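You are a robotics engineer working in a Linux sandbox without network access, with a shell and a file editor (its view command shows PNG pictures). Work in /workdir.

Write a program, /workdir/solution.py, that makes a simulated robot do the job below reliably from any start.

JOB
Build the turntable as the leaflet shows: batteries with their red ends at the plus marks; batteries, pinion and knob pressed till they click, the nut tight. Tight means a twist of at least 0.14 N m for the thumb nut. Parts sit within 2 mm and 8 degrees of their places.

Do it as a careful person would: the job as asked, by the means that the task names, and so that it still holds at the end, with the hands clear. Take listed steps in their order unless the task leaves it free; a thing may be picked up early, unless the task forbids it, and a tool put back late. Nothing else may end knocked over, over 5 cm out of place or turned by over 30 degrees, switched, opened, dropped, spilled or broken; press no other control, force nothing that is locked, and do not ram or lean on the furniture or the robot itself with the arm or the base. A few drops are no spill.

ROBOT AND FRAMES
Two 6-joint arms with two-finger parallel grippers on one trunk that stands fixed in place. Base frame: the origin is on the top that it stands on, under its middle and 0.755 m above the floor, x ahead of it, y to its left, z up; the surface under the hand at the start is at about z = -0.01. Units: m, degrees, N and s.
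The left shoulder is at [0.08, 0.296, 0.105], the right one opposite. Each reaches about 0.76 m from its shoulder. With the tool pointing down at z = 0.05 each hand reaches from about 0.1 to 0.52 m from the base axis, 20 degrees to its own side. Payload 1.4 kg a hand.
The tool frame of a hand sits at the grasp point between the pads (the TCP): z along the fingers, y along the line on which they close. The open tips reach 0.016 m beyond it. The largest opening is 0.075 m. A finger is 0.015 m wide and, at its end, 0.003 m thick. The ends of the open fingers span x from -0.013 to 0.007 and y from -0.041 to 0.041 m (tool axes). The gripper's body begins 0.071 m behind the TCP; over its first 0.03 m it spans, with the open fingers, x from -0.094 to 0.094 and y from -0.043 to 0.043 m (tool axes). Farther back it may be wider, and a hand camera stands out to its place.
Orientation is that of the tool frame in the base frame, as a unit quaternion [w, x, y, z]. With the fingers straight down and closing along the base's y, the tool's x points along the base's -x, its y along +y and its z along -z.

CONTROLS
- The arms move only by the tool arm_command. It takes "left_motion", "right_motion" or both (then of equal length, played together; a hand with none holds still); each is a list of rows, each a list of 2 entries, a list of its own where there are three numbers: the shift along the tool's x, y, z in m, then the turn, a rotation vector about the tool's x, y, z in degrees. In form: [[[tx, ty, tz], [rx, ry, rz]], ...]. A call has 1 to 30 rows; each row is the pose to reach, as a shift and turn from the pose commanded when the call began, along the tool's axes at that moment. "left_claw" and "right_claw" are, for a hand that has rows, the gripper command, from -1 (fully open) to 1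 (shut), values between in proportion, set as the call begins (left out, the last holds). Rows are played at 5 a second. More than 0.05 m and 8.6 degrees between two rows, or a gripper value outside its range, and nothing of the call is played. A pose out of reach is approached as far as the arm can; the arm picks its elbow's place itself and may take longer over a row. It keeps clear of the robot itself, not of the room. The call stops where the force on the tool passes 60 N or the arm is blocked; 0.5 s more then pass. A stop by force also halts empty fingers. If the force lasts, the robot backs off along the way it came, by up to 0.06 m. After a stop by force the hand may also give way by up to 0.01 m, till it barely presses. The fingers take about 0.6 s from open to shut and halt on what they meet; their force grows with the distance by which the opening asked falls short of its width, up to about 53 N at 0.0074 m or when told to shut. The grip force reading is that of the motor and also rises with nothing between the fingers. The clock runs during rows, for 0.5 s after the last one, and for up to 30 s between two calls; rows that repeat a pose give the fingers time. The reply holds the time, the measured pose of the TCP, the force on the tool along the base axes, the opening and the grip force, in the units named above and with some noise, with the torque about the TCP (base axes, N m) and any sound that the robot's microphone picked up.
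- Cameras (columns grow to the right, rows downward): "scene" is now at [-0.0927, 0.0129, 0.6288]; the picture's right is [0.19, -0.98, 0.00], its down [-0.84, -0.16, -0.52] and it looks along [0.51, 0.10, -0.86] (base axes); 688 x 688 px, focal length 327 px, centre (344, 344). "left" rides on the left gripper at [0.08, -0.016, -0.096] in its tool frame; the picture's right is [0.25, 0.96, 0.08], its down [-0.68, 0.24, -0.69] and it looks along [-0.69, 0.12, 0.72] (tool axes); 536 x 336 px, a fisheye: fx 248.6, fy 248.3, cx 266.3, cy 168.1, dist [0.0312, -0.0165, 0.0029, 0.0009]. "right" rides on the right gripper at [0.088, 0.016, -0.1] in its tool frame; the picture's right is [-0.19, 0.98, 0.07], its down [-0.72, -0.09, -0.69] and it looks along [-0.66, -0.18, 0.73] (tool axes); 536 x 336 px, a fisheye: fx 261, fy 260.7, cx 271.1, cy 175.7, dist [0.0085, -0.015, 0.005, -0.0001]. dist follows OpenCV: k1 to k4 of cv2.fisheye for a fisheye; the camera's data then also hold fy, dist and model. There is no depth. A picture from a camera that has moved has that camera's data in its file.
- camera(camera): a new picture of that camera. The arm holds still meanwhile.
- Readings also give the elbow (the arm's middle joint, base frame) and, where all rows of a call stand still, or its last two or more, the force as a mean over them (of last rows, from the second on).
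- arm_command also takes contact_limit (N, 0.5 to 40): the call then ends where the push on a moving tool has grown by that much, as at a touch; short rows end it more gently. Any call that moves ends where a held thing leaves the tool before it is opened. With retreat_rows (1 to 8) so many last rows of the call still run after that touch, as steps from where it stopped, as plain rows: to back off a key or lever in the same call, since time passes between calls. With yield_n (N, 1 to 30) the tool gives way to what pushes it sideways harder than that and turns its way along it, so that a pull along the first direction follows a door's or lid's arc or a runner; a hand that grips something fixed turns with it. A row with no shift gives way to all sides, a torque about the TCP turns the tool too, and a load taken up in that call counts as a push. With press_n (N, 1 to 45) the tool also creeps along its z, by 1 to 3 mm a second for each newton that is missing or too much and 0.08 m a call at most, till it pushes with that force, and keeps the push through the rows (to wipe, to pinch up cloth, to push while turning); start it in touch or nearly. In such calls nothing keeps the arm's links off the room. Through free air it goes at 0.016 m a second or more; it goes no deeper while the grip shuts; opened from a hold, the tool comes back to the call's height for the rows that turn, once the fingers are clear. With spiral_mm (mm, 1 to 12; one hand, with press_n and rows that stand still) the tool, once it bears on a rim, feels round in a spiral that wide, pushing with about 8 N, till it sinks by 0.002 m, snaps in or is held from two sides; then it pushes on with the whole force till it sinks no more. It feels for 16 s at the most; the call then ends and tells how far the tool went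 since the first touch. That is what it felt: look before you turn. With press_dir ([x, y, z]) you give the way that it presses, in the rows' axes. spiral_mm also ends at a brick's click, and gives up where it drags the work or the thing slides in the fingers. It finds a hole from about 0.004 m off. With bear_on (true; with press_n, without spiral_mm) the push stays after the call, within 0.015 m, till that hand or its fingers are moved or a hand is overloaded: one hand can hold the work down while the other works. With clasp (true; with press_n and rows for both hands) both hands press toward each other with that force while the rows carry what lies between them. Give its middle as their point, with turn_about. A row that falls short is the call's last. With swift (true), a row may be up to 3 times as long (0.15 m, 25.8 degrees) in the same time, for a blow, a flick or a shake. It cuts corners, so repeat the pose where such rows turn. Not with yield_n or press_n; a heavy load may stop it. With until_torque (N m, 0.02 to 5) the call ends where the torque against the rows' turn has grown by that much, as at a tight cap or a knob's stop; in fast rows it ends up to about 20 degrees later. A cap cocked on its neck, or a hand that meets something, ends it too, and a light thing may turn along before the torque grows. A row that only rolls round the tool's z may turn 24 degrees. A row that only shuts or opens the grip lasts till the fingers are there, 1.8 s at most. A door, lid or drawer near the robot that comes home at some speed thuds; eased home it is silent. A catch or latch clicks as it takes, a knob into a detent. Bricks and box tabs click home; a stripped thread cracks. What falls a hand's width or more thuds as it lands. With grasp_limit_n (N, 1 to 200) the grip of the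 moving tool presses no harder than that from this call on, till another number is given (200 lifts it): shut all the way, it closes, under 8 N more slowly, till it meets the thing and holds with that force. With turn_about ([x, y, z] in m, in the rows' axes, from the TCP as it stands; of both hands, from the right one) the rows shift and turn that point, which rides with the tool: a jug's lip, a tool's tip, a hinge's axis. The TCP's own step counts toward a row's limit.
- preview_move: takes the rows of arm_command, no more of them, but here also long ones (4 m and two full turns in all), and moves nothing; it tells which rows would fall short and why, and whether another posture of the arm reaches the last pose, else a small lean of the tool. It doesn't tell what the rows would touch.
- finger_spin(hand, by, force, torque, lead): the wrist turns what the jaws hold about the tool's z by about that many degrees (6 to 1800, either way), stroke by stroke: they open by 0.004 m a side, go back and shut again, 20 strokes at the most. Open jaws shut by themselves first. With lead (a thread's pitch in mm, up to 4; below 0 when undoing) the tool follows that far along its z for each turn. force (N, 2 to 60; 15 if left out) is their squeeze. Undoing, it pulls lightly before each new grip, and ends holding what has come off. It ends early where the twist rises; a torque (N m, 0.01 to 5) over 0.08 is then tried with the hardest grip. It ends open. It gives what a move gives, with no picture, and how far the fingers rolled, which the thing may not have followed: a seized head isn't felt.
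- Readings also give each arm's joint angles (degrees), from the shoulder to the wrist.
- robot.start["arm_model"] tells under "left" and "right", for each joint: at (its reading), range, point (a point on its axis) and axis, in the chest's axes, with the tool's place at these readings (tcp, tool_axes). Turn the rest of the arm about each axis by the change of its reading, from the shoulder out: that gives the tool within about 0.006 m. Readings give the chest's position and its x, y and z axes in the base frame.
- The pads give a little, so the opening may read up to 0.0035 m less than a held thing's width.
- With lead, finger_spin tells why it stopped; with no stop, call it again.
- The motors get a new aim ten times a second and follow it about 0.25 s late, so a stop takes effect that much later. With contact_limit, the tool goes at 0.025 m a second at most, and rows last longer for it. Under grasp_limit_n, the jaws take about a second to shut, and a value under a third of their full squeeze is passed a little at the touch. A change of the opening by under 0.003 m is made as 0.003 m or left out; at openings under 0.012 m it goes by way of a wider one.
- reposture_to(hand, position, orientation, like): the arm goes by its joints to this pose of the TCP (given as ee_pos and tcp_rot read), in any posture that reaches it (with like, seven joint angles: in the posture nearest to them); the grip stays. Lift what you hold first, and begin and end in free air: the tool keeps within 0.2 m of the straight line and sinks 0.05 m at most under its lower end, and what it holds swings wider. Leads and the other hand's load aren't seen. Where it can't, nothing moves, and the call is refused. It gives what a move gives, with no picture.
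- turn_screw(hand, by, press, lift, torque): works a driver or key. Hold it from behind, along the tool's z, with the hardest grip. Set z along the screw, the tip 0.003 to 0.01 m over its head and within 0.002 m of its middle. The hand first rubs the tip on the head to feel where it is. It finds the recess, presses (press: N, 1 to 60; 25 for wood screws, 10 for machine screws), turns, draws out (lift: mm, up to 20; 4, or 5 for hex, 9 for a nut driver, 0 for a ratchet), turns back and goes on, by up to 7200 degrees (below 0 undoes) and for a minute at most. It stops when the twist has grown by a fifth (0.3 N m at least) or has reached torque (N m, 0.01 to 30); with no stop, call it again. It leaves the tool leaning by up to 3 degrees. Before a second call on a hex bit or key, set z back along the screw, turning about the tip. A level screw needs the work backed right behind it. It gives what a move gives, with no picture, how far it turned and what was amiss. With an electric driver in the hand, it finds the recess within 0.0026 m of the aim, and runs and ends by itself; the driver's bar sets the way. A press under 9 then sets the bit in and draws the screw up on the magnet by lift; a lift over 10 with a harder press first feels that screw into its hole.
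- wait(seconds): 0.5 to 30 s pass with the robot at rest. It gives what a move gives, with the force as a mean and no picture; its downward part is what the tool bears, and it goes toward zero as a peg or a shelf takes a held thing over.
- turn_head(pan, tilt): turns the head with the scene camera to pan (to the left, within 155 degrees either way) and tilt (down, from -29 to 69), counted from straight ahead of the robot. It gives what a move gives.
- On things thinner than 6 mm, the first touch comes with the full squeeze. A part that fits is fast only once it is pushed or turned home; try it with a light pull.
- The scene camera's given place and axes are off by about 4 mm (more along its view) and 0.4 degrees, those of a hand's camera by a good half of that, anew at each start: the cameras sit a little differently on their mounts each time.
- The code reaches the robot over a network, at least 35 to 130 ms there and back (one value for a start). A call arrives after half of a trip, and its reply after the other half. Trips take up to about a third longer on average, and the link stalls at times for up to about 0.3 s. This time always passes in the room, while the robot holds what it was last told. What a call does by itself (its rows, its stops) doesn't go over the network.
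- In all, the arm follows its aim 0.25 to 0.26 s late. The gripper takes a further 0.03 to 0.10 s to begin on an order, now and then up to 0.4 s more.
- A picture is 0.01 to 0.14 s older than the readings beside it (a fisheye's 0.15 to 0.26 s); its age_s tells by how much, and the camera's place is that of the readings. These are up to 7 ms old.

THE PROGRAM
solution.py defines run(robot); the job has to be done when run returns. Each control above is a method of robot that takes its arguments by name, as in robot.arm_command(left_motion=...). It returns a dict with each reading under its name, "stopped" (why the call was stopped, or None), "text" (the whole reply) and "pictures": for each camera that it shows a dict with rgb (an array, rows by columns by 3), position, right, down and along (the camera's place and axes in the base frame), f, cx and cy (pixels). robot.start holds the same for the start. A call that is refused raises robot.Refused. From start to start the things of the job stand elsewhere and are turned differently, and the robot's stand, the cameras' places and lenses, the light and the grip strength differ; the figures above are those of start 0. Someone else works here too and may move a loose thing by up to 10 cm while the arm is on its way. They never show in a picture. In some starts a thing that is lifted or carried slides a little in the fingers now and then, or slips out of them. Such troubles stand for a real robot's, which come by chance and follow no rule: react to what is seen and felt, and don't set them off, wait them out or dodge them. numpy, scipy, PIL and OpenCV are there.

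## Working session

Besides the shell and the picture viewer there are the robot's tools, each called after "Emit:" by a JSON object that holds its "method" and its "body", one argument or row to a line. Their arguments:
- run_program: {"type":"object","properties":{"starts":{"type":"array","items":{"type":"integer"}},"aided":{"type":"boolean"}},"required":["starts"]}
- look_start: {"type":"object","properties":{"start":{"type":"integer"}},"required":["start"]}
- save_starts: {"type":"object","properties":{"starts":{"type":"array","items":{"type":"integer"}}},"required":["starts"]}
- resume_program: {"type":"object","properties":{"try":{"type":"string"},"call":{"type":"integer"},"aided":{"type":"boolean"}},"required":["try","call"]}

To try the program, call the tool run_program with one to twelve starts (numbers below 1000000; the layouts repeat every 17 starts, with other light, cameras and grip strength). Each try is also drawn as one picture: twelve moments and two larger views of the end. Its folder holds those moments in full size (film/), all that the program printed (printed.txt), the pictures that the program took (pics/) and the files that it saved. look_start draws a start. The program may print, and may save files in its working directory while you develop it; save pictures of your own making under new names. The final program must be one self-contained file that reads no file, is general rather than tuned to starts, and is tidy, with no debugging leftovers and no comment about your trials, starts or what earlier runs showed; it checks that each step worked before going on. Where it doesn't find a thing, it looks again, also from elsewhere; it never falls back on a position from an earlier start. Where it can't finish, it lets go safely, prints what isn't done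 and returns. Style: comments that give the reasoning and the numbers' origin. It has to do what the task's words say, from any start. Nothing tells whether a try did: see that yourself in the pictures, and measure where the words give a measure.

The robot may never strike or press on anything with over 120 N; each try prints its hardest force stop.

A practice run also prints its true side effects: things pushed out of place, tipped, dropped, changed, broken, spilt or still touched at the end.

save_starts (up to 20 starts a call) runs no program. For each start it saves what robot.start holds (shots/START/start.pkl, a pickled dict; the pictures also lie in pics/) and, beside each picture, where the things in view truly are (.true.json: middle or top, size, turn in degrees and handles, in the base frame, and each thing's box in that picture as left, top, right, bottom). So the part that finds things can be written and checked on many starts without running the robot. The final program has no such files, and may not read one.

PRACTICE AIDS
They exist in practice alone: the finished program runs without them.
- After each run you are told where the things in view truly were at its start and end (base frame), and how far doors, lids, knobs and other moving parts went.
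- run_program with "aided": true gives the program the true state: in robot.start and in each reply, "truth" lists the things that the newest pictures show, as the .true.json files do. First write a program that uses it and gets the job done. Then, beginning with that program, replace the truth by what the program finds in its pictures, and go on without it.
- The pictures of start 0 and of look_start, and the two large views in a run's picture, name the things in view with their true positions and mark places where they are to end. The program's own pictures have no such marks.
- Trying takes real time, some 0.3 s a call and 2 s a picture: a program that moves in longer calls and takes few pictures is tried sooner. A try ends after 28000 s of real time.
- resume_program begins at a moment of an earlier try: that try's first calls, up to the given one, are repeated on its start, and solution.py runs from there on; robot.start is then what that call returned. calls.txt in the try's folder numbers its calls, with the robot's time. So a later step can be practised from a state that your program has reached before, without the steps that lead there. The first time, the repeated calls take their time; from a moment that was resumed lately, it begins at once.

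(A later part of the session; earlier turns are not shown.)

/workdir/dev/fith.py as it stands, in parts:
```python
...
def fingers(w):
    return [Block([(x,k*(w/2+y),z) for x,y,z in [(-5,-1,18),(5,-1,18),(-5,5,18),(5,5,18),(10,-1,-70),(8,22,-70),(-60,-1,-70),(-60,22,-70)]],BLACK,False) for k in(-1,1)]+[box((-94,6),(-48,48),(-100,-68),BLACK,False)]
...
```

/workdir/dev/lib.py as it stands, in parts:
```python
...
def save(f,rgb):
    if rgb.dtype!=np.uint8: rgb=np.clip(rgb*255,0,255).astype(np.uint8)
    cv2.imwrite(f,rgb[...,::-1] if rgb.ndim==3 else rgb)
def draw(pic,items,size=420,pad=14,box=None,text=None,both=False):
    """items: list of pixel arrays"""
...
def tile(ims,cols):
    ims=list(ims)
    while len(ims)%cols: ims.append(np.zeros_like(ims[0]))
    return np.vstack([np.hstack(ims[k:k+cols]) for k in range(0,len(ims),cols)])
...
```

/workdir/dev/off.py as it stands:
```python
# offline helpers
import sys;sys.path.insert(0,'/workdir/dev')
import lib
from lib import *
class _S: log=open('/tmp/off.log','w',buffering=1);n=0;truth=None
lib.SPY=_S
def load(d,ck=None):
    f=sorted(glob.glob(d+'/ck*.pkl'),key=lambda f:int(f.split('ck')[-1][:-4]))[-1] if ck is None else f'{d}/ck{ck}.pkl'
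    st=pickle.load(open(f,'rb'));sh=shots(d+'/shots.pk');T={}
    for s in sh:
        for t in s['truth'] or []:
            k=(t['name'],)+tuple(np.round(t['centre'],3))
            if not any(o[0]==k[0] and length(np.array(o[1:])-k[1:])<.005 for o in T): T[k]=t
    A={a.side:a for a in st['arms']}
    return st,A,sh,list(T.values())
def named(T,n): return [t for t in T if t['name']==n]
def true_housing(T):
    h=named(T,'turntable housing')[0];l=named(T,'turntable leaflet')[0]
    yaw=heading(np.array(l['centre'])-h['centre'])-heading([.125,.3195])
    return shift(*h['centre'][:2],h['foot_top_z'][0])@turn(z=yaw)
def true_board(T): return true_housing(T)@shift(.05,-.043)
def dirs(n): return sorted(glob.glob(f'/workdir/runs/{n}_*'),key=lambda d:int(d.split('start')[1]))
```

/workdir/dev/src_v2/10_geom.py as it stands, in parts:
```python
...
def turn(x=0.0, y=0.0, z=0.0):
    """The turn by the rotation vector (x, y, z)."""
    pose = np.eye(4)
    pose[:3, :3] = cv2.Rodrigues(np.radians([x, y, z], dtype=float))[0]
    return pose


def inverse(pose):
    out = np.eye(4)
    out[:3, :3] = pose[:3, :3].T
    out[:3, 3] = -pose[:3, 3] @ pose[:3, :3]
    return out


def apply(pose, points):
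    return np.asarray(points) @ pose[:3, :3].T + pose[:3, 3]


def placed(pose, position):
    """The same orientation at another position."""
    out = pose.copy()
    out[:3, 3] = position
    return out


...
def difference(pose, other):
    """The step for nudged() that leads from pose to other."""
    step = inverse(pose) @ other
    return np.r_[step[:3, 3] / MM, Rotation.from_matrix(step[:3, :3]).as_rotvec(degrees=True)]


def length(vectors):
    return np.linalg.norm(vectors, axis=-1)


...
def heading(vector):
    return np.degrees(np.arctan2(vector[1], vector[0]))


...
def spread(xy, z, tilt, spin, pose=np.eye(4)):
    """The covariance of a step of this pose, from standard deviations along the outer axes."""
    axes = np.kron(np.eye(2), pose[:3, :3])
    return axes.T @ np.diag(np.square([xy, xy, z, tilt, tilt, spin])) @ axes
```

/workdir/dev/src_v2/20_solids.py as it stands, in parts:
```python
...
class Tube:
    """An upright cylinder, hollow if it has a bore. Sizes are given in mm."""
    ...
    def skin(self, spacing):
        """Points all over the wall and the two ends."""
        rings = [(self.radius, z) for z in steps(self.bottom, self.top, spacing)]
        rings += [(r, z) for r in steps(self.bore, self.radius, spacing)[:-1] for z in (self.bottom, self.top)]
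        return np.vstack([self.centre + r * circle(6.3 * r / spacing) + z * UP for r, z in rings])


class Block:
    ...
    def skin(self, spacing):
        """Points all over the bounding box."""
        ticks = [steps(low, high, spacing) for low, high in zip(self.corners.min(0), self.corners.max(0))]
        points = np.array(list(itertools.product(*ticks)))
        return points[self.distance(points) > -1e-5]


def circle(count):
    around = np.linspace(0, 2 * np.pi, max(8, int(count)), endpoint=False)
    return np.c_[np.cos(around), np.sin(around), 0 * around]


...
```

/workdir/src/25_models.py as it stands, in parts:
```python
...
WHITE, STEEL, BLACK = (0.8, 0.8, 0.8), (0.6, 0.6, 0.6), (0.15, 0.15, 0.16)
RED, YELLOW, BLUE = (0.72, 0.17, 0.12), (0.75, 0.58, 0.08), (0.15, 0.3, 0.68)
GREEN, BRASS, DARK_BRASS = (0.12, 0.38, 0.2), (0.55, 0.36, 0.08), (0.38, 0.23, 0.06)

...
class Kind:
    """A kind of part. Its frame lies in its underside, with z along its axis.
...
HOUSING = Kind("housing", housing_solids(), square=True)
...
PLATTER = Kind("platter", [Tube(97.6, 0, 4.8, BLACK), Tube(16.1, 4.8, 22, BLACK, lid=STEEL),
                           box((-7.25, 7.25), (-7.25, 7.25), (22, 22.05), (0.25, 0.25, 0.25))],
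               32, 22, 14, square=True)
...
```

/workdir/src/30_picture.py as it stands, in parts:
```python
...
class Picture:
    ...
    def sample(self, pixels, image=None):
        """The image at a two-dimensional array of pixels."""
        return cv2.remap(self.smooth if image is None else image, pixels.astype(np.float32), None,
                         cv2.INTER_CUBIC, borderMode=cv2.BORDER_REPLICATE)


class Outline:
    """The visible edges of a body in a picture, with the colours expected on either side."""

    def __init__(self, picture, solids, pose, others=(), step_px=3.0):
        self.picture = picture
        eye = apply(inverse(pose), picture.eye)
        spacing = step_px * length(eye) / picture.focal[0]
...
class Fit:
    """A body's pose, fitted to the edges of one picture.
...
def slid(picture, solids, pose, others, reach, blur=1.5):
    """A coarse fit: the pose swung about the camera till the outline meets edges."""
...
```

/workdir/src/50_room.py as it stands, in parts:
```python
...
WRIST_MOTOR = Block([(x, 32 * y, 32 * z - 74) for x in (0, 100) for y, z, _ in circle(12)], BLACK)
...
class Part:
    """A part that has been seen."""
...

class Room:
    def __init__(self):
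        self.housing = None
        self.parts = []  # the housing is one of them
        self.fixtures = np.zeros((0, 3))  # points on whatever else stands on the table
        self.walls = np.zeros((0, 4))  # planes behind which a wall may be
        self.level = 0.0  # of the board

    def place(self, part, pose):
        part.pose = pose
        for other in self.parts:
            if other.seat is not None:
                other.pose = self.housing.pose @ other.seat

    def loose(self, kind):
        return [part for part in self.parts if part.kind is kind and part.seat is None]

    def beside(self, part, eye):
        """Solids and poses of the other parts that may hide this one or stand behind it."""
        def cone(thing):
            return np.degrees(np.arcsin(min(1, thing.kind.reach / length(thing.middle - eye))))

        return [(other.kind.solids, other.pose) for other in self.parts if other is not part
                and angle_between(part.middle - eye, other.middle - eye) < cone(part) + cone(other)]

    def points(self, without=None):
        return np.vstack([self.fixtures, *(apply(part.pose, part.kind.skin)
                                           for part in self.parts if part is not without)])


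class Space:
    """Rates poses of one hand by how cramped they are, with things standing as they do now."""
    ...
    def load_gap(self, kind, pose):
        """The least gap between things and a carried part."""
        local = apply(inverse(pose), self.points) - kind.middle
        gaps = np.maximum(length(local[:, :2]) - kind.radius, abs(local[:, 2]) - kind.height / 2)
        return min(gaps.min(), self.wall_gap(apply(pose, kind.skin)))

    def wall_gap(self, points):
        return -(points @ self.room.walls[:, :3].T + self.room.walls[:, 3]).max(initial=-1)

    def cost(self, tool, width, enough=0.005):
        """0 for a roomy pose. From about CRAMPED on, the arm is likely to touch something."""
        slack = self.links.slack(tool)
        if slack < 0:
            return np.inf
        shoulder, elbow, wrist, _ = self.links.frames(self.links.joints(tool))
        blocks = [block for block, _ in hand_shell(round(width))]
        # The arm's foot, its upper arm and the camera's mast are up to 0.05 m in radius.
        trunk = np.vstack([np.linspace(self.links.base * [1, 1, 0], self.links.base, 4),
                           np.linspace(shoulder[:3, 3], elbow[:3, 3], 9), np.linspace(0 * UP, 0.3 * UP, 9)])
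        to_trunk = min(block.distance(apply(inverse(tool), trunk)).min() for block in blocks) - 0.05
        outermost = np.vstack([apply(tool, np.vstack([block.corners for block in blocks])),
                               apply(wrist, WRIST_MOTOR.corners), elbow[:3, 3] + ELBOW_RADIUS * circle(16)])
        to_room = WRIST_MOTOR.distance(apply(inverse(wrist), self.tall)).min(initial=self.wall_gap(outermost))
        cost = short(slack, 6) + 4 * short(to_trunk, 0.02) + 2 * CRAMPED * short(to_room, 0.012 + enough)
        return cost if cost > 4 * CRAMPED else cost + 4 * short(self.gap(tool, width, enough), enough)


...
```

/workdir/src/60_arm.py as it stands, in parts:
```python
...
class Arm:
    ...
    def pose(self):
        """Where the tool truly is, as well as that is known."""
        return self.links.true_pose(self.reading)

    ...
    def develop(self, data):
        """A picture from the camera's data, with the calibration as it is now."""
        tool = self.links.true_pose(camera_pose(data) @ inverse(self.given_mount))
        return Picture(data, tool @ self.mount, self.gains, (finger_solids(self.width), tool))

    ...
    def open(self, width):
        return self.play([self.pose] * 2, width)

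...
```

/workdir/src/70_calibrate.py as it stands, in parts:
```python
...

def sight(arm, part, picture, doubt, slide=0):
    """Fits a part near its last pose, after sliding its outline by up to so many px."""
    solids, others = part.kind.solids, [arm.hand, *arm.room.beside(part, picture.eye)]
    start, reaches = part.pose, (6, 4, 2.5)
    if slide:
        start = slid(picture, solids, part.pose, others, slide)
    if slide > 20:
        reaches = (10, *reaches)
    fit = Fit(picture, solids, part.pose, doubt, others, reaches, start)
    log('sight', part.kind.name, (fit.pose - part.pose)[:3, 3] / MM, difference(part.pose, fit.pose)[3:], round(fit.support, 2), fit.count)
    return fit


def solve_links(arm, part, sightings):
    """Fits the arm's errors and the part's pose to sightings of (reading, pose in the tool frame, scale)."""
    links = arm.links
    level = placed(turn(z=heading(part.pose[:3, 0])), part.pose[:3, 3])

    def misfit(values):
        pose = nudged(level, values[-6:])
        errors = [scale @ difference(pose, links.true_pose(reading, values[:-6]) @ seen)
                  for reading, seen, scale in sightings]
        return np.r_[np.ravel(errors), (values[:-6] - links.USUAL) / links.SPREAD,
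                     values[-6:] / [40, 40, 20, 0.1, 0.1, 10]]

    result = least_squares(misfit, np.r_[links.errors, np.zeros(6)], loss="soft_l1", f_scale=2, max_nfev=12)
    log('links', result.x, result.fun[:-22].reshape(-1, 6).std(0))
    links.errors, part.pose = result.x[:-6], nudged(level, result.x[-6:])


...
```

View /tmp/m.png

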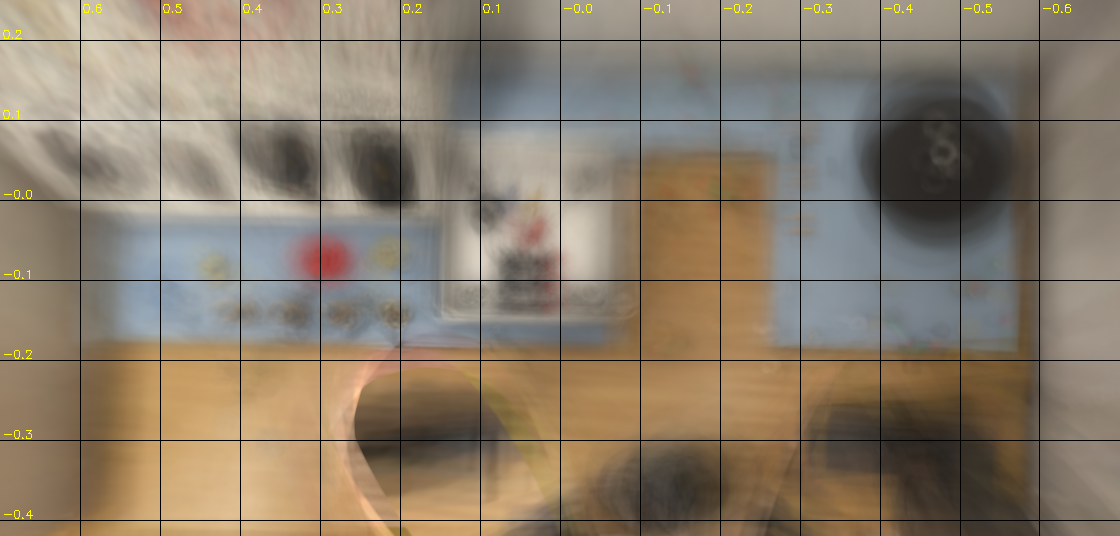

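```bash
cd /workdir && python - <<'E'
p='src/50_room.py';s=open(p).read()
a=s.index('class Room:');b=s.index('    def place(self')
s=s[:a]+'''class Room:
    def __init__(self):
        self.board = Part(BOARD, np.eye(4))
        self.housing = None
        self.parts = [self.board]  # the housing will be one of them, too

    @property
    def level(self):
        return self.board.pose[2, 3]

    def on_board(self, points):
        """Points' x and y in the board's frame, in mm."""
        return np.moveaxis(apply(inverse(self.board.pose), points), -1, 0)[:2] / MM

    def ground(self, points):
        """The height of the board or the bare table below these points."""
        return self.level - BOARD_THICKNESS * MM * ~board_covers(*self.on_board(points))

    def wall_gaps(self, points):
        x, y = self.on_board(points)
        return np.minimum(BACK_WALL - x, SIDE_WALLS - abs(y)) * MM

    def is_open(self, points):
        """Whether a part can lie there: within the walls, and not under the leaflet or the robot."""
        x, y = self.on_board(points)
        taken = (x > LEAFLET_FOOT[0]) & (y > LEAFLET_FOOT[1])
        for foot in ROBOT_FEET:
            taken |= foot.distance(points * [1, 1, 0]) < 0
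        return (self.wall_gaps(points) > 0) & ~taken

'''+s[b:]
s=s.replace('''        return np.vstack([self.fixtures, *(apply(part.pose, part.kind.skin)
                                           for part in self.parts if part is not without)])
''','''        """Points on everything that stands on the table."""
        return np.vstack([apply(self.board.pose, LEAFLET), *(foot.skin(10 * MM) for foot in ROBOT_FEET),
                          *(apply(part.pose, part.kind.skin) for part in self.parts if part is not without)])
''')
s=s.replace('''        return min(gaps.min(), self.wall_gap(apply(pose, kind.skin)))

    def wall_gap(self, points):
        return -(points @ self.room.walls[:, :3].T + self.room.walls[:, 3]).max(initial=-1)
''','''        return min(gaps.min(), self.room.wall_gaps(apply(pose, kind.skin)).min())
''')
s=s.replace('''        to_room = WRIST_MOTOR.distance(apply(inverse(wrist), self.tall)).min(initial=self.wall_gap(outermost))
''','''        to_room = min(WRIST_MOTOR.distance(apply(inverse(wrist), self.tall)).min(),
                      self.room.wall_gaps(outermost).min())
''')
open(p,'w').write(s)
p='src/25_models.py';s=open(p).read()
s+='''
# The kit lies on a blue board with a notch, low wooden holders and the leaflet's stand. The
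# board's frame lies in the middle of its top. The room's walls begin just beyond its edges.
BOARD = Kind("board", [Tube(13, 0, 8, WOOD, (-140, y), bore=9) for y in (210, 275, 340, 405)])
BOARD_THICKNESS, BACK_WALL, SIDE_WALLS = 9, 177, 595
LEAFLET_FOOT = (-22, 153)
LEAFLET = np.array([(LEAFLET_FOOT[0] + 0.57 * z, LEAFLET_FOOT[1] + y, z)
                    for y in range(0, 421, 10) for z in range(0, 271, 10)]) * MM
ROBOT_FEET = [box((24, 96), (200 * side, 400 * side), (-20, 20), BLACK) for side in (-1, 1)]
ROBOT_FEET.append(box((-60, 60), (-60, 60), (-20, 40), BLACK))


def board_covers(x, y):
    return (abs(x) < 175) & (abs(y) < 575) & ~((x < 62) & (-268 < y) & (y < -68))
'''
s=s.replace('''GREEN, BRASS, DARK''','''WOOD = (0.6, 0.45, 0.28)
GREEN, BRASS, DARK''')
open(p,'w').write(s)
E
cat > src/65_search.py <<'E'


# ----------------------------------------------------------------------------
# Finding things: colours, seen from above, suggest places; fitted outlines decide.
# ----------------------------------------------------------------------------

CELL = 2.5 * MM
TABLE = np.mgrid[-0.1:0.7:CELL, -0.65:0.85:CELL, 0:1].transpose(1, 2, 3, 0)[:, :, 0]


def from_above(pictures, images, heights):
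    """The mean of some images, one for each picture, over the table's cells. Near views count most."""
    points = TABLE + np.multiply.outer(heights, UP)
    total, weights = 0, 1e-3
    for picture, image in zip(pictures, images):
        pixels = picture.pixels(points)
        weight = (picture.sample(pixels, picture.clear) > 0.5) * (0.2 / length(points - picture.eye)) ** 4
        total, weights = total + weight * picture.sample(pixels, np.float32(image)), weights + weight
    return np.float32(total / weights)


def around(reach):
    """x and y (mm) of a square of cells round the origin."""
    count = int(reach / CELL)
    return np.mgrid[-count:count + 1, -count:count + 1] * CELL / MM


def find_board(room, pictures):
    """Places the board where its near edge and its notch best divide blue from wood."""
    blueness = [np.tanh(4 * (picture.smooth @ [-1, 0, 1]) / (picture.smooth @ [1, 0, 1] + 0.1) + 0.4)
                for picture in pictures]
    seen = from_above(pictures, blueness, room.level)
    x, y = around(0.62)
    shape = np.float32(board_covers(x, y))
    border = (shape - cv2.GaussianBlur(shape, (0, 0), 15 * MM / CELL)) * (x < 120) * (abs(y) < 540)

    def match(yaw):
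        turned = cv2.warpAffine(border, cv2.getRotationMatrix2D((len(x) // 2,) * 2, yaw, 1), x.shape)
        _, score, _, cell = cv2.minMaxLoc(cv2.filter2D(seen, -1, turned, borderType=cv2.BORDER_CONSTANT))
        return score, yaw, cell[::-1]

    _, yaw, _ = max(map(match, np.arange(-30.0, 31, 3)))
    _, yaw, cell = max(map(match, np.arange(yaw - 2, yaw + 2.1, 0.25)))
    room.board.pose = placed(turn(z=yaw), TABLE[cell] + room.level * UP)


def likeness(colours, wanted):
    """From 1 for the same colour down to 0. Shade matters less than hue."""
    ratio = np.log((np.maximum(colours, 0) + 0.06) / (np.asarray(wanted) + 0.06))
    shade = ratio.mean(-1)
    return np.exp(-(shade / 0.6) ** 2 - (length(ratio - shade[..., None]) / 0.35) ** 2)


def seeds(room, kind, pictures, colour, radius, count):
    """Places where a patch of the kind's colour and size stands out."""
    ground = room.ground(TABLE)
    seen = from_above(pictures, [likeness(picture.smooth, colour) for picture in pictures], ground + 0.007)
    distance = np.hypot(*around(radius + 0.02)) * MM
    inside, outside = distance < radius, (distance > radius) & (distance < radius + 0.02)
    score = cv2.filter2D(seen * room.is_open(TABLE), -1, inside / inside.sum() - outside / outside.sum())
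    places = []
    for _ in range(count):
        cell = np.unravel_index(score.argmax(), score.shape)
        places.append((TABLE[cell] + ground[cell] * UP, score[cell]))
        score[length(TABLE - TABLE[cell]) < 1.5 * radius] = -1
    return places
E
cat > /tmp/a.py <<'E'
import sys;sys.path.insert(0,'/workdir/dev')
from off import *
for d in dirs('029'):
    st,A,sh,T=load(d);room=Room();P=[A[s['cam']].develop(s) for s in sh];t0=time.time()
    find_board(room,P);t1=time.time()
    h=seeds(room,HOUSING,P,WHITE,.1,2);p=seeds(room,PLATTER,P,BLACK,.097,2)
    print(d[-7:],difference(true_board(T),room.board.pose)[[0,1,2,5]],'H',(h[0][0]-named(T,'turntable housing')[0]['centre'])[:2]*1e3,np.array([h[0][1],h[1][1]]),'P',(p[0][0]-named(T,'platter')[0]['centre'])[:2]*1e3,np.array([p[0][1],p[1][1]]),round(t1-t0,1),round(time.time()-t1,1))
E
python /tmp/a.py
```

```text
_start0 [-16.52 -26.25   1.    -1.1 ] H [-90.5 439. ] [0.36 0.31] P [-33.5   4. ] [0.45 0.4 ] 1.0 0.8
_start1 [-10.02   1.98  -1.    -0.78] H [-52.5 394. ] [0.32 0.21] P [-23.5  -5.5] [0.5  0.41] 0.8 0.8
_start3 [-5.24 16.43  1.    0.06] H [ -40.5 -379.5] [0.33 0.31] P [-7.5 23.5] [0.58 0.33] 0.8 0.8
_start4 [-4.98  1.02 -1.   -0.72] H [-45. 338.] [0.2  0.18] P [-490.   212.5] [0.32 0.28] 0.8 0.8
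_start5 [-10.     9.76  -3.    -0.42] H [-267.  402.] [0.21 0.2 ] P [-20.   9.] [0.43 0.33] 0.8 0.8
_start6 [-3.27  1.04  0.   -0.77] H [-67. 472.] [0.45 0.25] P [-10.5 -10. ] [0.52 0.46] 0.8 0.8
_start7 [-10.82  11.38  -2.     1.52] H [   5.  -364.5] [0.27 0.26] P [7.  8.5] [0.5  0.36] 0.8 0.8
_start9 [-5.9   1.1  -3.   -0.87] H [-85.  464.5] [0.21 0.21] P [-22.5   4.5] [0.54 0.44] 0.8 0.8
start11 [-5.07 21.9  -4.   -0.35] H [-48. 478.] [0.27 0.2 ] P [-8.5  5.5] [0.55 0.42] 0.8 0.8
start12 [-3.5  -4.63 -1.   -1.14] H [-20.5 423. ] [0.2 0.2] P [-11.5 -10.5] [0.35 0.33] 0.8 0.8
start13 [-10.92  -7.44  -3.    -0.68] H [-16.  403.5] [0.29 0.28] P [-21.5  -2.5] [0.59 0.29] 0.8 0.8
start14 [-11.49  -0.51  -2.    -0.9 ] H [-14.5 461.5] [0.34 0.26] P [-17.   12.5] [0.65 0.35] 0.8 0.8
```

```bash
cd /workdir && cat > /tmp/a.py <<'E'
import sys;sys.path.insert(0,'/workdir/dev')
from off import *
for d in dirs('029'):
    st,A,sh,T=load(d);B=true_board(T);H=true_housing(T);out=[]
    b=apply(B,[(x,y,0) for x in np.arange(-.16,.16,.01) for y in np.arange(-.56,.56,.01) if board_covers(np.array(x*1e3),np.array(y*1e3)) and (y<-.08 or x<-.03 and y>.17)]);h=apply(H,[(x,y,.007) for x in np.arange(-.08,.08,.01) for y in np.arange(-.08,.08,.01)])
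    for side in A:
        P=[A[side].develop(s) for s in sh if s['cam']==side]
        def col(pts,q):
            C=[]
            for p in P:
                px=p.pixels(pts)[None];C.append(p.sample(px)[0][p.sample(px,p.clear)[0]>.9])
            return np.percentile(np.vstack(C),q,axis=0)
        cb,ch=col(b,50),col(h,75);out+=[ch,cb/ch*.8]
    print(d[-7:],*out)
E
python /tmp/a.py
```

```text
_start0 [0.71 0.67 0.67] [0.52 0.57 0.65] [0.71 0.66 0.61] [0.51 0.55 0.62]
_start1 [0.62 0.6  0.56] [0.57 0.62 0.72] [0.68 0.66 0.63] [0.43 0.47 0.51]
_start3 [0.81 0.79 0.73] [0.55 0.61 0.72] [0.9  0.8  0.74] [0.48 0.53 0.6 ]
_start4 [0.62 0.58 0.5 ] [0.46 0.53 0.6 ] [0.73 0.62 0.57] [0.4  0.47 0.52]
_start5 [0.58 0.57 0.51] [0.51 0.57 0.62] [0.7  0.69 0.62] [0.38 0.44 0.48]
_start6 [0.7  0.66 0.61] [0.56 0.59 0.64] [0.65 0.66 0.6 ] [0.45 0.52 0.55]
_start7 [0.69 0.59 0.53] [0.49 0.53 0.6 ] [0.58 0.54 0.49] [0.57 0.66 0.8 ]
_start9 [0.66 0.65 0.58] [0.49 0.54 0.66] [0.59 0.55 0.53] [0.46 0.51 0.62]
start11 [0.66 0.66 0.64] [0.53 0.58 0.67] [0.78 0.74 0.69] [0.42 0.48 0.55]
start12 [0.54 0.55 0.52] [0.51 0.54 0.61] [0.6  0.55 0.51] [0.44 0.49 0.56]
start13 [0.66 0.57 0.53] [0.52 0.55 0.61] [0.83 0.78 0.7 ] [0.45 0.51 0.57]
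start14 [0.84 0.83 0.78] [0.48 0.51 0.55] [0.8  0.83 0.77] [0.43 0.47 0.52]
```

```bash
cd /workdir && python - <<'E'
p='src/70_calibrate.py';s=open(p).read()
a=s.index('def sight(');b=s.index('def solve_links')
s=s[:a]+s[b:]
open(p,'w').write(s)
p='src/25_models.py';s=open(p).read()
s=s.replace("WOOD = (0.6, 0.45, 0.28)","WOOD, BOARD_BLUE = (0.6, 0.45, 0.28), (0.47, 0.53, 0.62)")
open(p,'w').write(s)
p='src/65_search.py';s=open(p).read()
a=s.index('def likeness')
s=s[:a]+'''def balance_colours(arm, pictures):
    """Sets a camera's gains so that the board comes out in its own blue."""
    room = arm.room
    points = TABLE[board_covers(*room.on_board(TABLE)) & room.is_open(TABLE)][::7] + room.level * UP
    colours = np.vstack([picture.colours_at(points)[picture.sees(points)] for picture in pictures])
    blueness = colours[:, 2] - colours[:, 0]
    arm.gains = arm.gains * BOARD_BLUE / np.median(colours[blueness > np.percentile(blueness, 30)], axis=0)


def likeness(colours, wanted, hue_spread=0.3, shade_spread=0.6):
    """From 1 for the same colour down to 0. The spreads are those of the colours' logarithms."""
    ratio = np.log((np.maximum(colours, 0) + 0.06) / (np.asarray(wanted) + 0.06))
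    shade = ratio.mean(-1)
    return np.exp(-(shade / shade_spread) ** 2 - (length(ratio - shade[..., None]) / hue_spread) ** 2)


def patches(room, pictures, images, radius, count):
    """The places where a round patch of this radius stands out most in the images."""
    ground = room.ground(TABLE)
    seen = from_above(pictures, images, ground + 0.007) * room.is_open(TABLE)
    distance = np.hypot(*around(radius + 0.02)) * MM
    inside, outside = distance < radius, (distance > radius) & (distance < radius + 0.02)
    score = cv2.filter2D(seen, -1, inside / inside.sum() - outside / outside.sum())
    places = []
    for _ in range(count):
        cell = np.unravel_index(score.argmax(), score.shape)
        places.append(TABLE[cell] + ground[cell] * UP)
        score[length(TABLE - TABLE[cell]) < 1.5 * radius] = -1
    return places


def sight(room, part, picture, doubt, slide=0):
    """Fits a part near its last pose, after sliding its outline by up to so many px."""
    solids, others = part.kind.solids, [picture.hand, *room.beside(part, picture.eye)]
    start, reaches = part.pose, (6, 4, 2.5)
    if slide:
        start = slid(picture, solids, part.pose, others, slide)
    if slide > 20:
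        reaches = (10, *reaches)
    fit = Fit(picture, solids, part.pose, doubt, others, reaches, start)
    log('sight', part.kind.name, (fit.pose - part.pose)[:3, 3] / MM, difference(part.pose, fit.pose)[3:], round(fit.support, 2), fit.count)
    return fit


def find_big(room, kind, pictures, colour, spins):
    """The housing or the platter, in pictures whose poses may still be some degrees off."""
    images = [likeness(picture.smooth, colour, hue_spread=0.12) for picture in pictures]
    found = []
    for place in patches(room, pictures, images, 0.095, 3):
        rim = place + 0.1 * circle(24)
        views = sorted(pictures, key=lambda view: -view.sees(rim).mean() / length(view.eye - place))[:2]
        for spin, view in itertools.product(spins, views):
            guess = Part(kind, placed(room.board.pose @ turn(z=spin), place))
            fit = sight(room, guess, view, spread(30, 30, 6, 10), slide=40)
            found.append((fit.support * min(1, fit.count / 100), fit.pose))
    found.sort(key=lambda entry: -entry[0])
    return found
'''
open(p,'w').write(s)
p='src/30_picture.py';s=open(p).read()
s=s.replace('''                         cv2.INTER_CUBIC, borderMode=cv2.BORDER_REPLICATE)
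''','''                         cv2.INTER_CUBIC, borderMode=cv2.BORDER_REPLICATE)

    def colours_at(self, points):
        return self.sample(self.pixels(points)[None])[0]

    def sees(self, points):
        """Whether points lie in the frame, clear of the fingers."""
        return self.sample(self.pixels(points)[None], self.clear)[0] > 0.5
''')
open(p,'w').write(s)
E
cat > /tmp/a.py <<'E'
import sys;sys.path.insert(0,'/workdir/dev')
from off import *
for d in dirs('029'):
    st,A,sh,T=load(d);room=Room();P=[A[s['cam']].develop(s) for s in sh];t0=time.time()
    find_board(room,P)
    for a in A.values(): a.room=room;balance_colours(a,[p for p,s in zip(P,sh) if s['cam']==a.side])
    P=[A[s['cam']].develop(s) for s in sh];t1=time.time()
    h=find_big(room,HOUSING,P,WHITE,range(0,360,90));t2=time.time();p=find_big(room,PLATTER,P,BLACK,[0])
    print(d[-7:],A['left'].gains,A['right'].gains,round(t2-t1,1),round(time.time()-t2,1))
    print('  H',*[f'{m:.2f} {difference(true_housing(T),q)[[0,1,2,5]].round()}' for m,q in h[:4]],' P',*[f"{m:.2f} {((q[:3,3]-named(T,'platter')[0]['centre'])*1e3).round()}" for m,q in p[:3]])
E
python /tmp/a.py
```

```text
_start0 [1.07 1.13 1.16] [1.05 1.14 1.25] 5.9 0.6
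  H 0.38 [ 19.  -9. -13.   2.] 0.27 [ 32. -28. -32.   1.] 0.26 [ 62. -50.  -2.  92.] 0.26 [  35.  -36.  -38. -180.]  P 0.96 [ -3. -29. -19.] 0.87 [-18.   3. -34.] 0.26 [-546.  -89.   -9.]
_start1 [1.14 1.19 1.29] [1.25 1.29 1.4 ] 5.6 0.6
  H 0.34 [-438. -361.  -24.   -2.] 0.33 [ 46.   3. -51.  90.] 0.33 [ 44.  -1. -48. 179.] 0.32 [ 34. -22. -41. 178.]  P 0.90 [-13. -10. -20.] 0.88 [-11. -11. -21.] 0.32 [-461.  484.  -57.]
_start3 [0.89 0.91 0.98] [0.86 0.98 1.07] 5.4 0.6
  H 0.38 [ 24.   4. -10.   0.] 0.36 [-407. -403.  -20. -176.] 0.32 [ 46. -22. -38. 178.] 0.26 [ 33.  11. -35.  91.]  P 0.99 [  2.  14. -19.] 0.91 [  3.  16. -14.] 0.24 [-469.  478.  -23.]
_start4 [1.36 1.44 1.71] [1.24 1.42 1.61] 5.5 0.6
  H 0.40 [ 16.   9. -16.   2.] 0.37 [ 33. -16. -27. 179.] 0.35 [ 21. -20. -36.   0.] 0.34 [ 27. -15. -18. -90.]  P 0.87 [ -7.  -3. -20.] 0.86 [ -7.  -3. -19.] 0.31 [-425.  458.  -46.]
_start5 [1.32 1.32 1.58] [1.38 1.33 1.6 ] 5.5 0.6
  H 0.43 [ -9.  -3. -27.   1.] 0.41 [ -8.  -5. -36.   0.] 0.34 [ 94.  22. -56. -91.] 0.34 [ 88.  21. -51.  -0.]  P 0.84 [ -9.   4. -26.] 0.81 [-11.   5. -25.] 0.31 [-470.    7.  -22.]
_start6 [1.04 1.13 1.3 ] [1.24 1.2  1.4 ] 5.5 0.6
  H 0.35 [ 41. -45. -34. -93.] 0.34 [ 38. -22. -26.   1.] 0.31 [ 86. -18. -14.  89.] 0.29 [ 51. -18. -34. -90.]  P 0.99 [-12. -17. -14.] 0.95 [ -4. -10. -15.] 0.25 [-528.  178.  -51.]
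_start7 [1.17 1.42 1.64] [1.08 1.11 1.17] 5.1 0.5
  H 0.30 [-443. -389.    4.   97.] 0.28 [-438. -395.   -8.    5.] 0.27 [ -8. 118. -13.   3.] 0.26 [ 19.  -8. -25.   1.]  P 0.98 [ 10.  29. -13.] 0.97 [ 3.  7. -6.] 0.21 [-434.  -95.  -31.]
_start9 [1.22 1.21 1.31] [1.32 1.43 1.38] 6.0 0.6
  H 0.34 [ 44. -40.  -9. -91.] 0.31 [  8. -55. -53.  -3.] 0.28 [ 28. -12. -24.   1.] 0.25 [ 39. -88.  -4.  85.]  P 0.97 [ -6.   1. -21.] 0.93 [ -7.   1. -21.] 0.28 [-521.  -92.  -34.]
start11 [1.09 1.08 1.13] [1.12 1.13 1.23] 6.0 0.6
  H 0.29 [ -5.  67.  16. 179.] 0.26 [-5. 68. 17. -0.] 0.25 [141. 127.   9.   6.] 0.23 [ 57. -18. -37.   2.]  P 0.95 [-28.  -0. -35.] 0.86 [ -1.   2. -13.] 0.23 [-447.  -20.  -24.]
start12 [1.44 1.45 1.58] [1.4  1.52 1.61] 6.3 0.6
  H 0.30 [ 18.  -7. -23.  -1.] 0.24 [ 37. -36.   4.  90.] 0.24 [ -3. -23. -41.   1.] 0.23 [-229.  379.  -11.   86.]  P 1.00 [-10.  -9. -11.] 1.00 [ -6. -10. -15.] 0.24 [-384.  224.  -62.]
start13 [1.16 1.37 1.55] [0.99 1.04 1.21] 6.3 0.6
  H 0.35 [ 15.   7. -37. 178.] 0.34 [ 26. -45. -37.  87.] 0.34 [ 13.   1. -23.   1.] 0.29 [ 25. -30. -34. -92.]  P 0.93 [-12.  -6. -19.] 0.92 [-15.  -7. -19.] 0.29 [-406.  471.  -53.]
start14 [0.98 1.02 1.13] [1.07 1.03 1.17] 6.4 0.6
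  H 0.30 [ 27. -17. -19.   2.] 0.28 [ 10.  -9. -32. 177.] 0.28 [ 24. -16. -13. -90.] 0.28 [ 30. -17. -16.  89.]  P 0.96 [ -9.   9. -22.] 0.95 [ -9.   8. -21.] 0.28 [-419.  453.  -50.]
```

```bash
cd /workdir && cat > /tmp/a.py <<'E'
import sys;sys.path.insert(0,'/workdir/dev')
from off import *
ims=[]
for d in dirs('029')[:12:3]:
    st,A,sh,T=load(d);room=Room();P=[A[s['cam']].develop(s) for s in sh];t0=time.time()
    find_board(room,P)
    for a in A.values(): a.room=room;balance_colours(a,[p for p,s in zip(P,sh) if s['cam']==a.side])
    P=[A[s['cam']].develop(s) for s in sh];t1=time.time()
    images = [likeness(picture.smooth, WHITE, hue_spread=0.12) for picture in P]
    pl=patches(room,P,images,.095,3);print((np.array(pl)-true_housing(T)[:3,3])*1e3)
    place=min(pl,key=lambda p:length(p-true_housing(T)[:3,3]));rim = place + 0.1 * circle(24)
    v = sorted(P, key=lambda view: -view.sees(rim).mean() / length(view.eye - place))[0]
    g=Part(HOUSING,placed(room.board.pose,place));f=sight(room,g,v,spread(30,30,6,10),40)
    ims.append(draw(v,[Outline(v,HOUSING.solids,q,[v.hand]).pixels for q in(f.pose,g.pose)],500))
save('/tmp/m.png',tile(ims,2))
E
python /tmp/a.py
```

```text
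[[  49.5  -58.5    1. ]
 [ -58.    64.     1. ]
 [ 192.  -566.     1. ]]
[[  47.5  -44.5   -1. ]
 [ -45.    85.5   -1. ]
 [-395.  -469.5  -10. ]]
[[  35.   -52.    -2. ]
 [-370.  -484.5  -11. ]
 [  17.5   90.5   -2. ]]
[[  32.   -54.5   -1. ]
 [ -43.    90.5   -1. ]
 [-260.5  348.   -10. ]]
```

View /tmp/m.png

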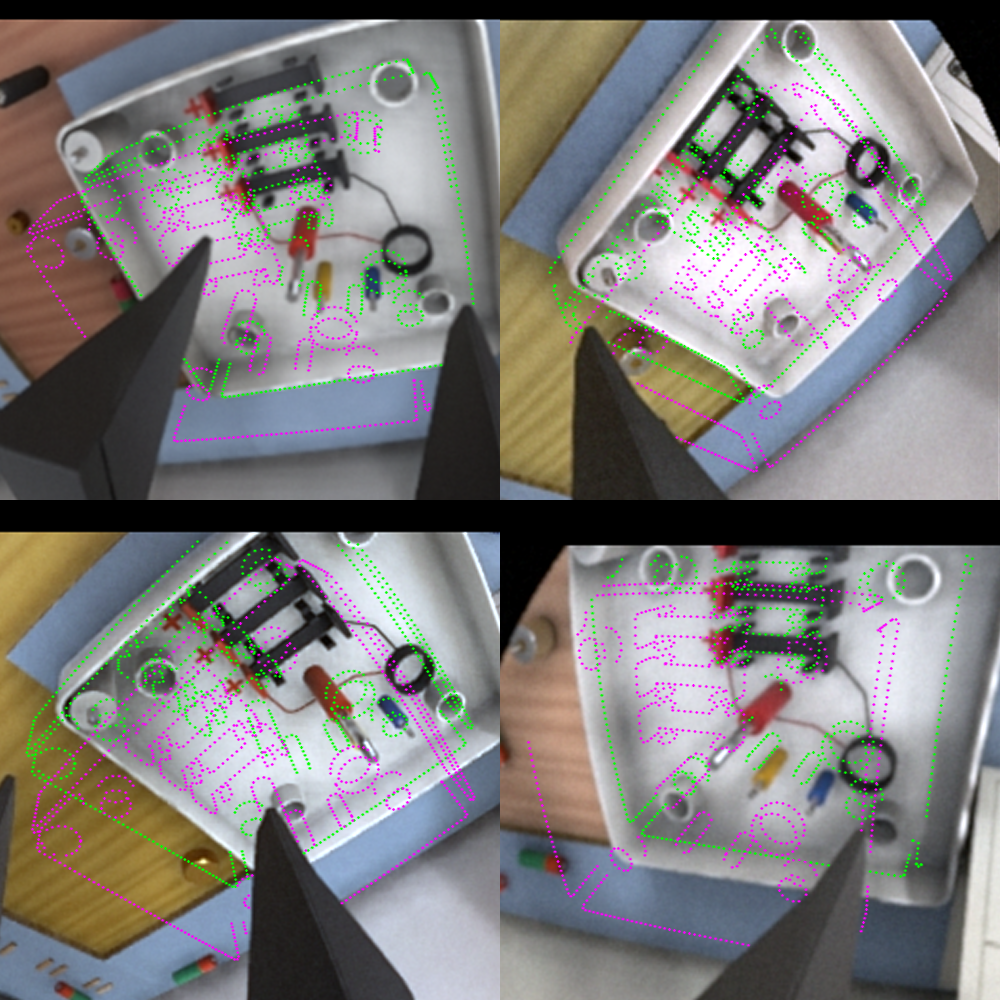

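```bash
cd /workdir && cat > /tmp/a.py <<'E'
import sys;sys.path.insert(0,'/workdir/dev')
from off import *
ims=[]
for d in dirs('029'):
    st,A,sh,T=load(d);room=Room();P=[A[s['cam']].develop(s) for s in sh];t0=time.time()
    find_board(room,P)
    for a in A.values(): a.room=room;balance_colours(a,[p for p,s in zip(P,sh) if s['cam']==a.side])
    P=[A[s['cam']].develop(s) for s in sh];t1=time.time();o=[]
    for hs,ss,r in((.12,1.5,.12),(.12,3,.12),(.09,3,.12),(.12,1.5,.135)):
        images = [likeness(picture.smooth, (.65,)*3, hs,ss) for picture in P]
        pl=patches(room,P,images,r,1);o.append(((pl[0]-true_housing(T)[:3,3])*1e3)[:2].round())
    print(*o)
E
python /tmp/a.py
```

```text
[ 50. -29.] [ 145. -538.] [ 145. -538.] [  5. -24.]
[10. -1.] [ 100. -514.] [ 100. -511.] [ 10. -16.]
[12. 15.] [ 127. -522.] [ 130. -520.] [12. -5.]
[10.  1.] [10.  1.] [10.  1.] [10. -7.]
[ 108. -536.] [ 108. -536.] [ 108. -538.] [11. -3.]
[-412. -546.] [-412. -548.] [-412. -548.] [ 23. -16.]
[2. 6.] [ 165. -495.] [ 152. -495.] [ 5. -7.]
[25. 10.] [ 150. -526.] [ 150. -526.] [ 18. -10.]
[ 120. -522.] [ 117. -522.] [ 117. -522.] [22.  5.]
[ 7. -5.] [  80. -544.] [  80. -544.] [ 2. -2.]
[ 4. -9.] [  -6. -529.] [  -6. -524.] [ 9. -9.]
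[11. -6.] [  80. -541.] [  80. -541.] [3. 4.]
```

```bash
cd /workdir && python - <<'E'
p='src/65_search.py';s=open(p).read()
a=s.index('def find_big')
s=s[:a]+'''def find_big(room, kind, pictures, grey):
    """The housing or the platter, in pictures whose poses may still be some degrees off."""
    images = [likeness(picture.smooth, grey, hue_spread=0.12, shade_spread=1.5) for picture in pictures]
    places = patches(room, pictures, images, kind.radius, 3)
    # The fit takes in a turn of 8 degrees; turns nearly square to the board are tried first.
    for skew, place in itertools.product((0, 15, -15, 30, -30, 45), places):
        rim = place + 0.1 * circle(24)
        views = sorted(pictures, key=lambda view: -view.sees(rim).mean() / length(view.eye - place))[:3]
        guesses = [Part(kind, placed(room.board.pose @ turn(z=skew + spin), place)) for spin in (0, 90, 180, 270)]
        fits = [sight(room, guess, view, spread(30, 30, 6, 10), slide=40) for guess in guesses for view in views]
        best = max(fits, key=lambda fit: fit.support * (fit.count > 80))
        log('big', kind.name, skew, np.array([fit.support for fit in fits]))
        if best.support > 0.6 and best.count > 80:
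            return Part(kind, placed(turn(z=heading(best.pose[:3, 0])), np.r_[best.pose[:2, 3], place[2]]))
    return None
'''
open(p,'w').write(s)
E
cat > /tmp/a.py <<'E'
import sys;sys.path.insert(0,'/workdir/dev')
from off import *
for d in dirs('029'):
    st,A,sh,T=load(d);room=Room();P=[A[s['cam']].develop(s) for s in sh];t0=time.time()
    find_board(room,P)
    for a in A.values(): a.room=room;balance_colours(a,[p for p,s in zip(P,sh) if s['cam']==a.side])
    P=[A[s['cam']].develop(s) for s in sh];t1=time.time()
    h=find_big(room,HOUSING,P,.65);t2=time.time();p=find_big(room,PLATTER,P,.15)
    print(d[-7:],round(t2-t1,1),round(time.time()-t2,1),h and difference(true_housing(T),h.pose)[[0,1,2,5]].round(),p and ((p.pose[:3,3]-named(T,'platter')[0]['centre'])*1e3).round())
E
python /tmp/a.py; grep "big housing" /tmp/off.log
```

```text
_start0 3.1 4.4 [-0. -7.  1. -0.] [-18.   1. -10.]
_start1 2.9 0.7 [-6. -5. -1. -0.] [-10. -10. -12.]
_start3 3.0 0.7 [-5.  3.  1. -2.] [  2.  14. -10.]
_start4 3.1 0.7 [-8.  6. -1. -0.] [ -6. -14. -12.]
_start5 2.9 0.7 [-18.   1.  -3.  -0.] [ -9.   6. -14.]
_start6 3.0 0.7 [ 1.  0.  0. -0.] [-12. -17. -11.]
_start7 3.0 0.7 [-14.   5.  -2.  -3.] [ 11.  29. -13.]
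_start9 3.2 0.7 [ 2. -2. -3. -0.] [ -7.   1. -14.]
start11 3.1 0.7 [  3. -10.  -4.  -0.] [-28.  -0. -15.]
start12 3.2 0.8 [-11.   5.  -1.  -0.] [-10.  -9. -12.]
start13 2.8 0.7 [-6.  8. -3. -2.] [-11.  -5. -14.]
start14 3.3 0.8 [-13.   7.  -2.  -3.] [ -9.   9. -13.]
big housing 0 [0.89 0.85 0.81 0.34 0.31 0.31 0.5  0.53 0.51 0.24 0.32 0.24]
big housing 0 [0.78 0.8  0.85 0.41 0.39 0.35 0.3  0.46 0.38 0.34 0.27 0.38]
big housing 0 [0.91 0.77 0.9  0.34 0.29 0.23 0.6  0.28 0.34 0.32 0.27 0.23]
big housing 0 [0.83 0.86 0.83 0.32 0.39 0.35 0.51 0.55 0.51 0.42 0.31 0.27]
big housing 0 [0.89 0.78 0.89 0.37 0.27 0.28 0.61 0.52 0.53 0.35 0.3  0.28]
big housing 0 [0.94 0.79 0.91 0.38 0.31 0.34 0.46 0.41 0.37 0.38 0.32 0.29]
big housing 0 [0.85 0.46 0.52 0.23 0.28 0.28 0.24 0.24 0.28 0.22 0.29 0.37]
big housing 0 [0.86 0.86 0.93 0.3  0.29 0.31 0.36 0.33 0.57 0.27 0.25 0.28]
big housing 0 [0.8  0.76 0.91 0.3  0.2  0.39 0.32 0.34 0.41 0.34 0.37 0.25]
big housing 0 [0.8  0.79 0.8  0.32 0.29 0.24 0.44 0.44 0.45 0.3  0.23 0.33]
big housing 0 [0.79 0.82 0.81 0.38 0.3  0.33 0.48 0.51 0.29 0.4  0.27 0.35]
big housing 0 [0.78 0.8  0.79 0.33 0.3  0.28 0.45 0.49 0.47 0.34 0.26 0.33]
```

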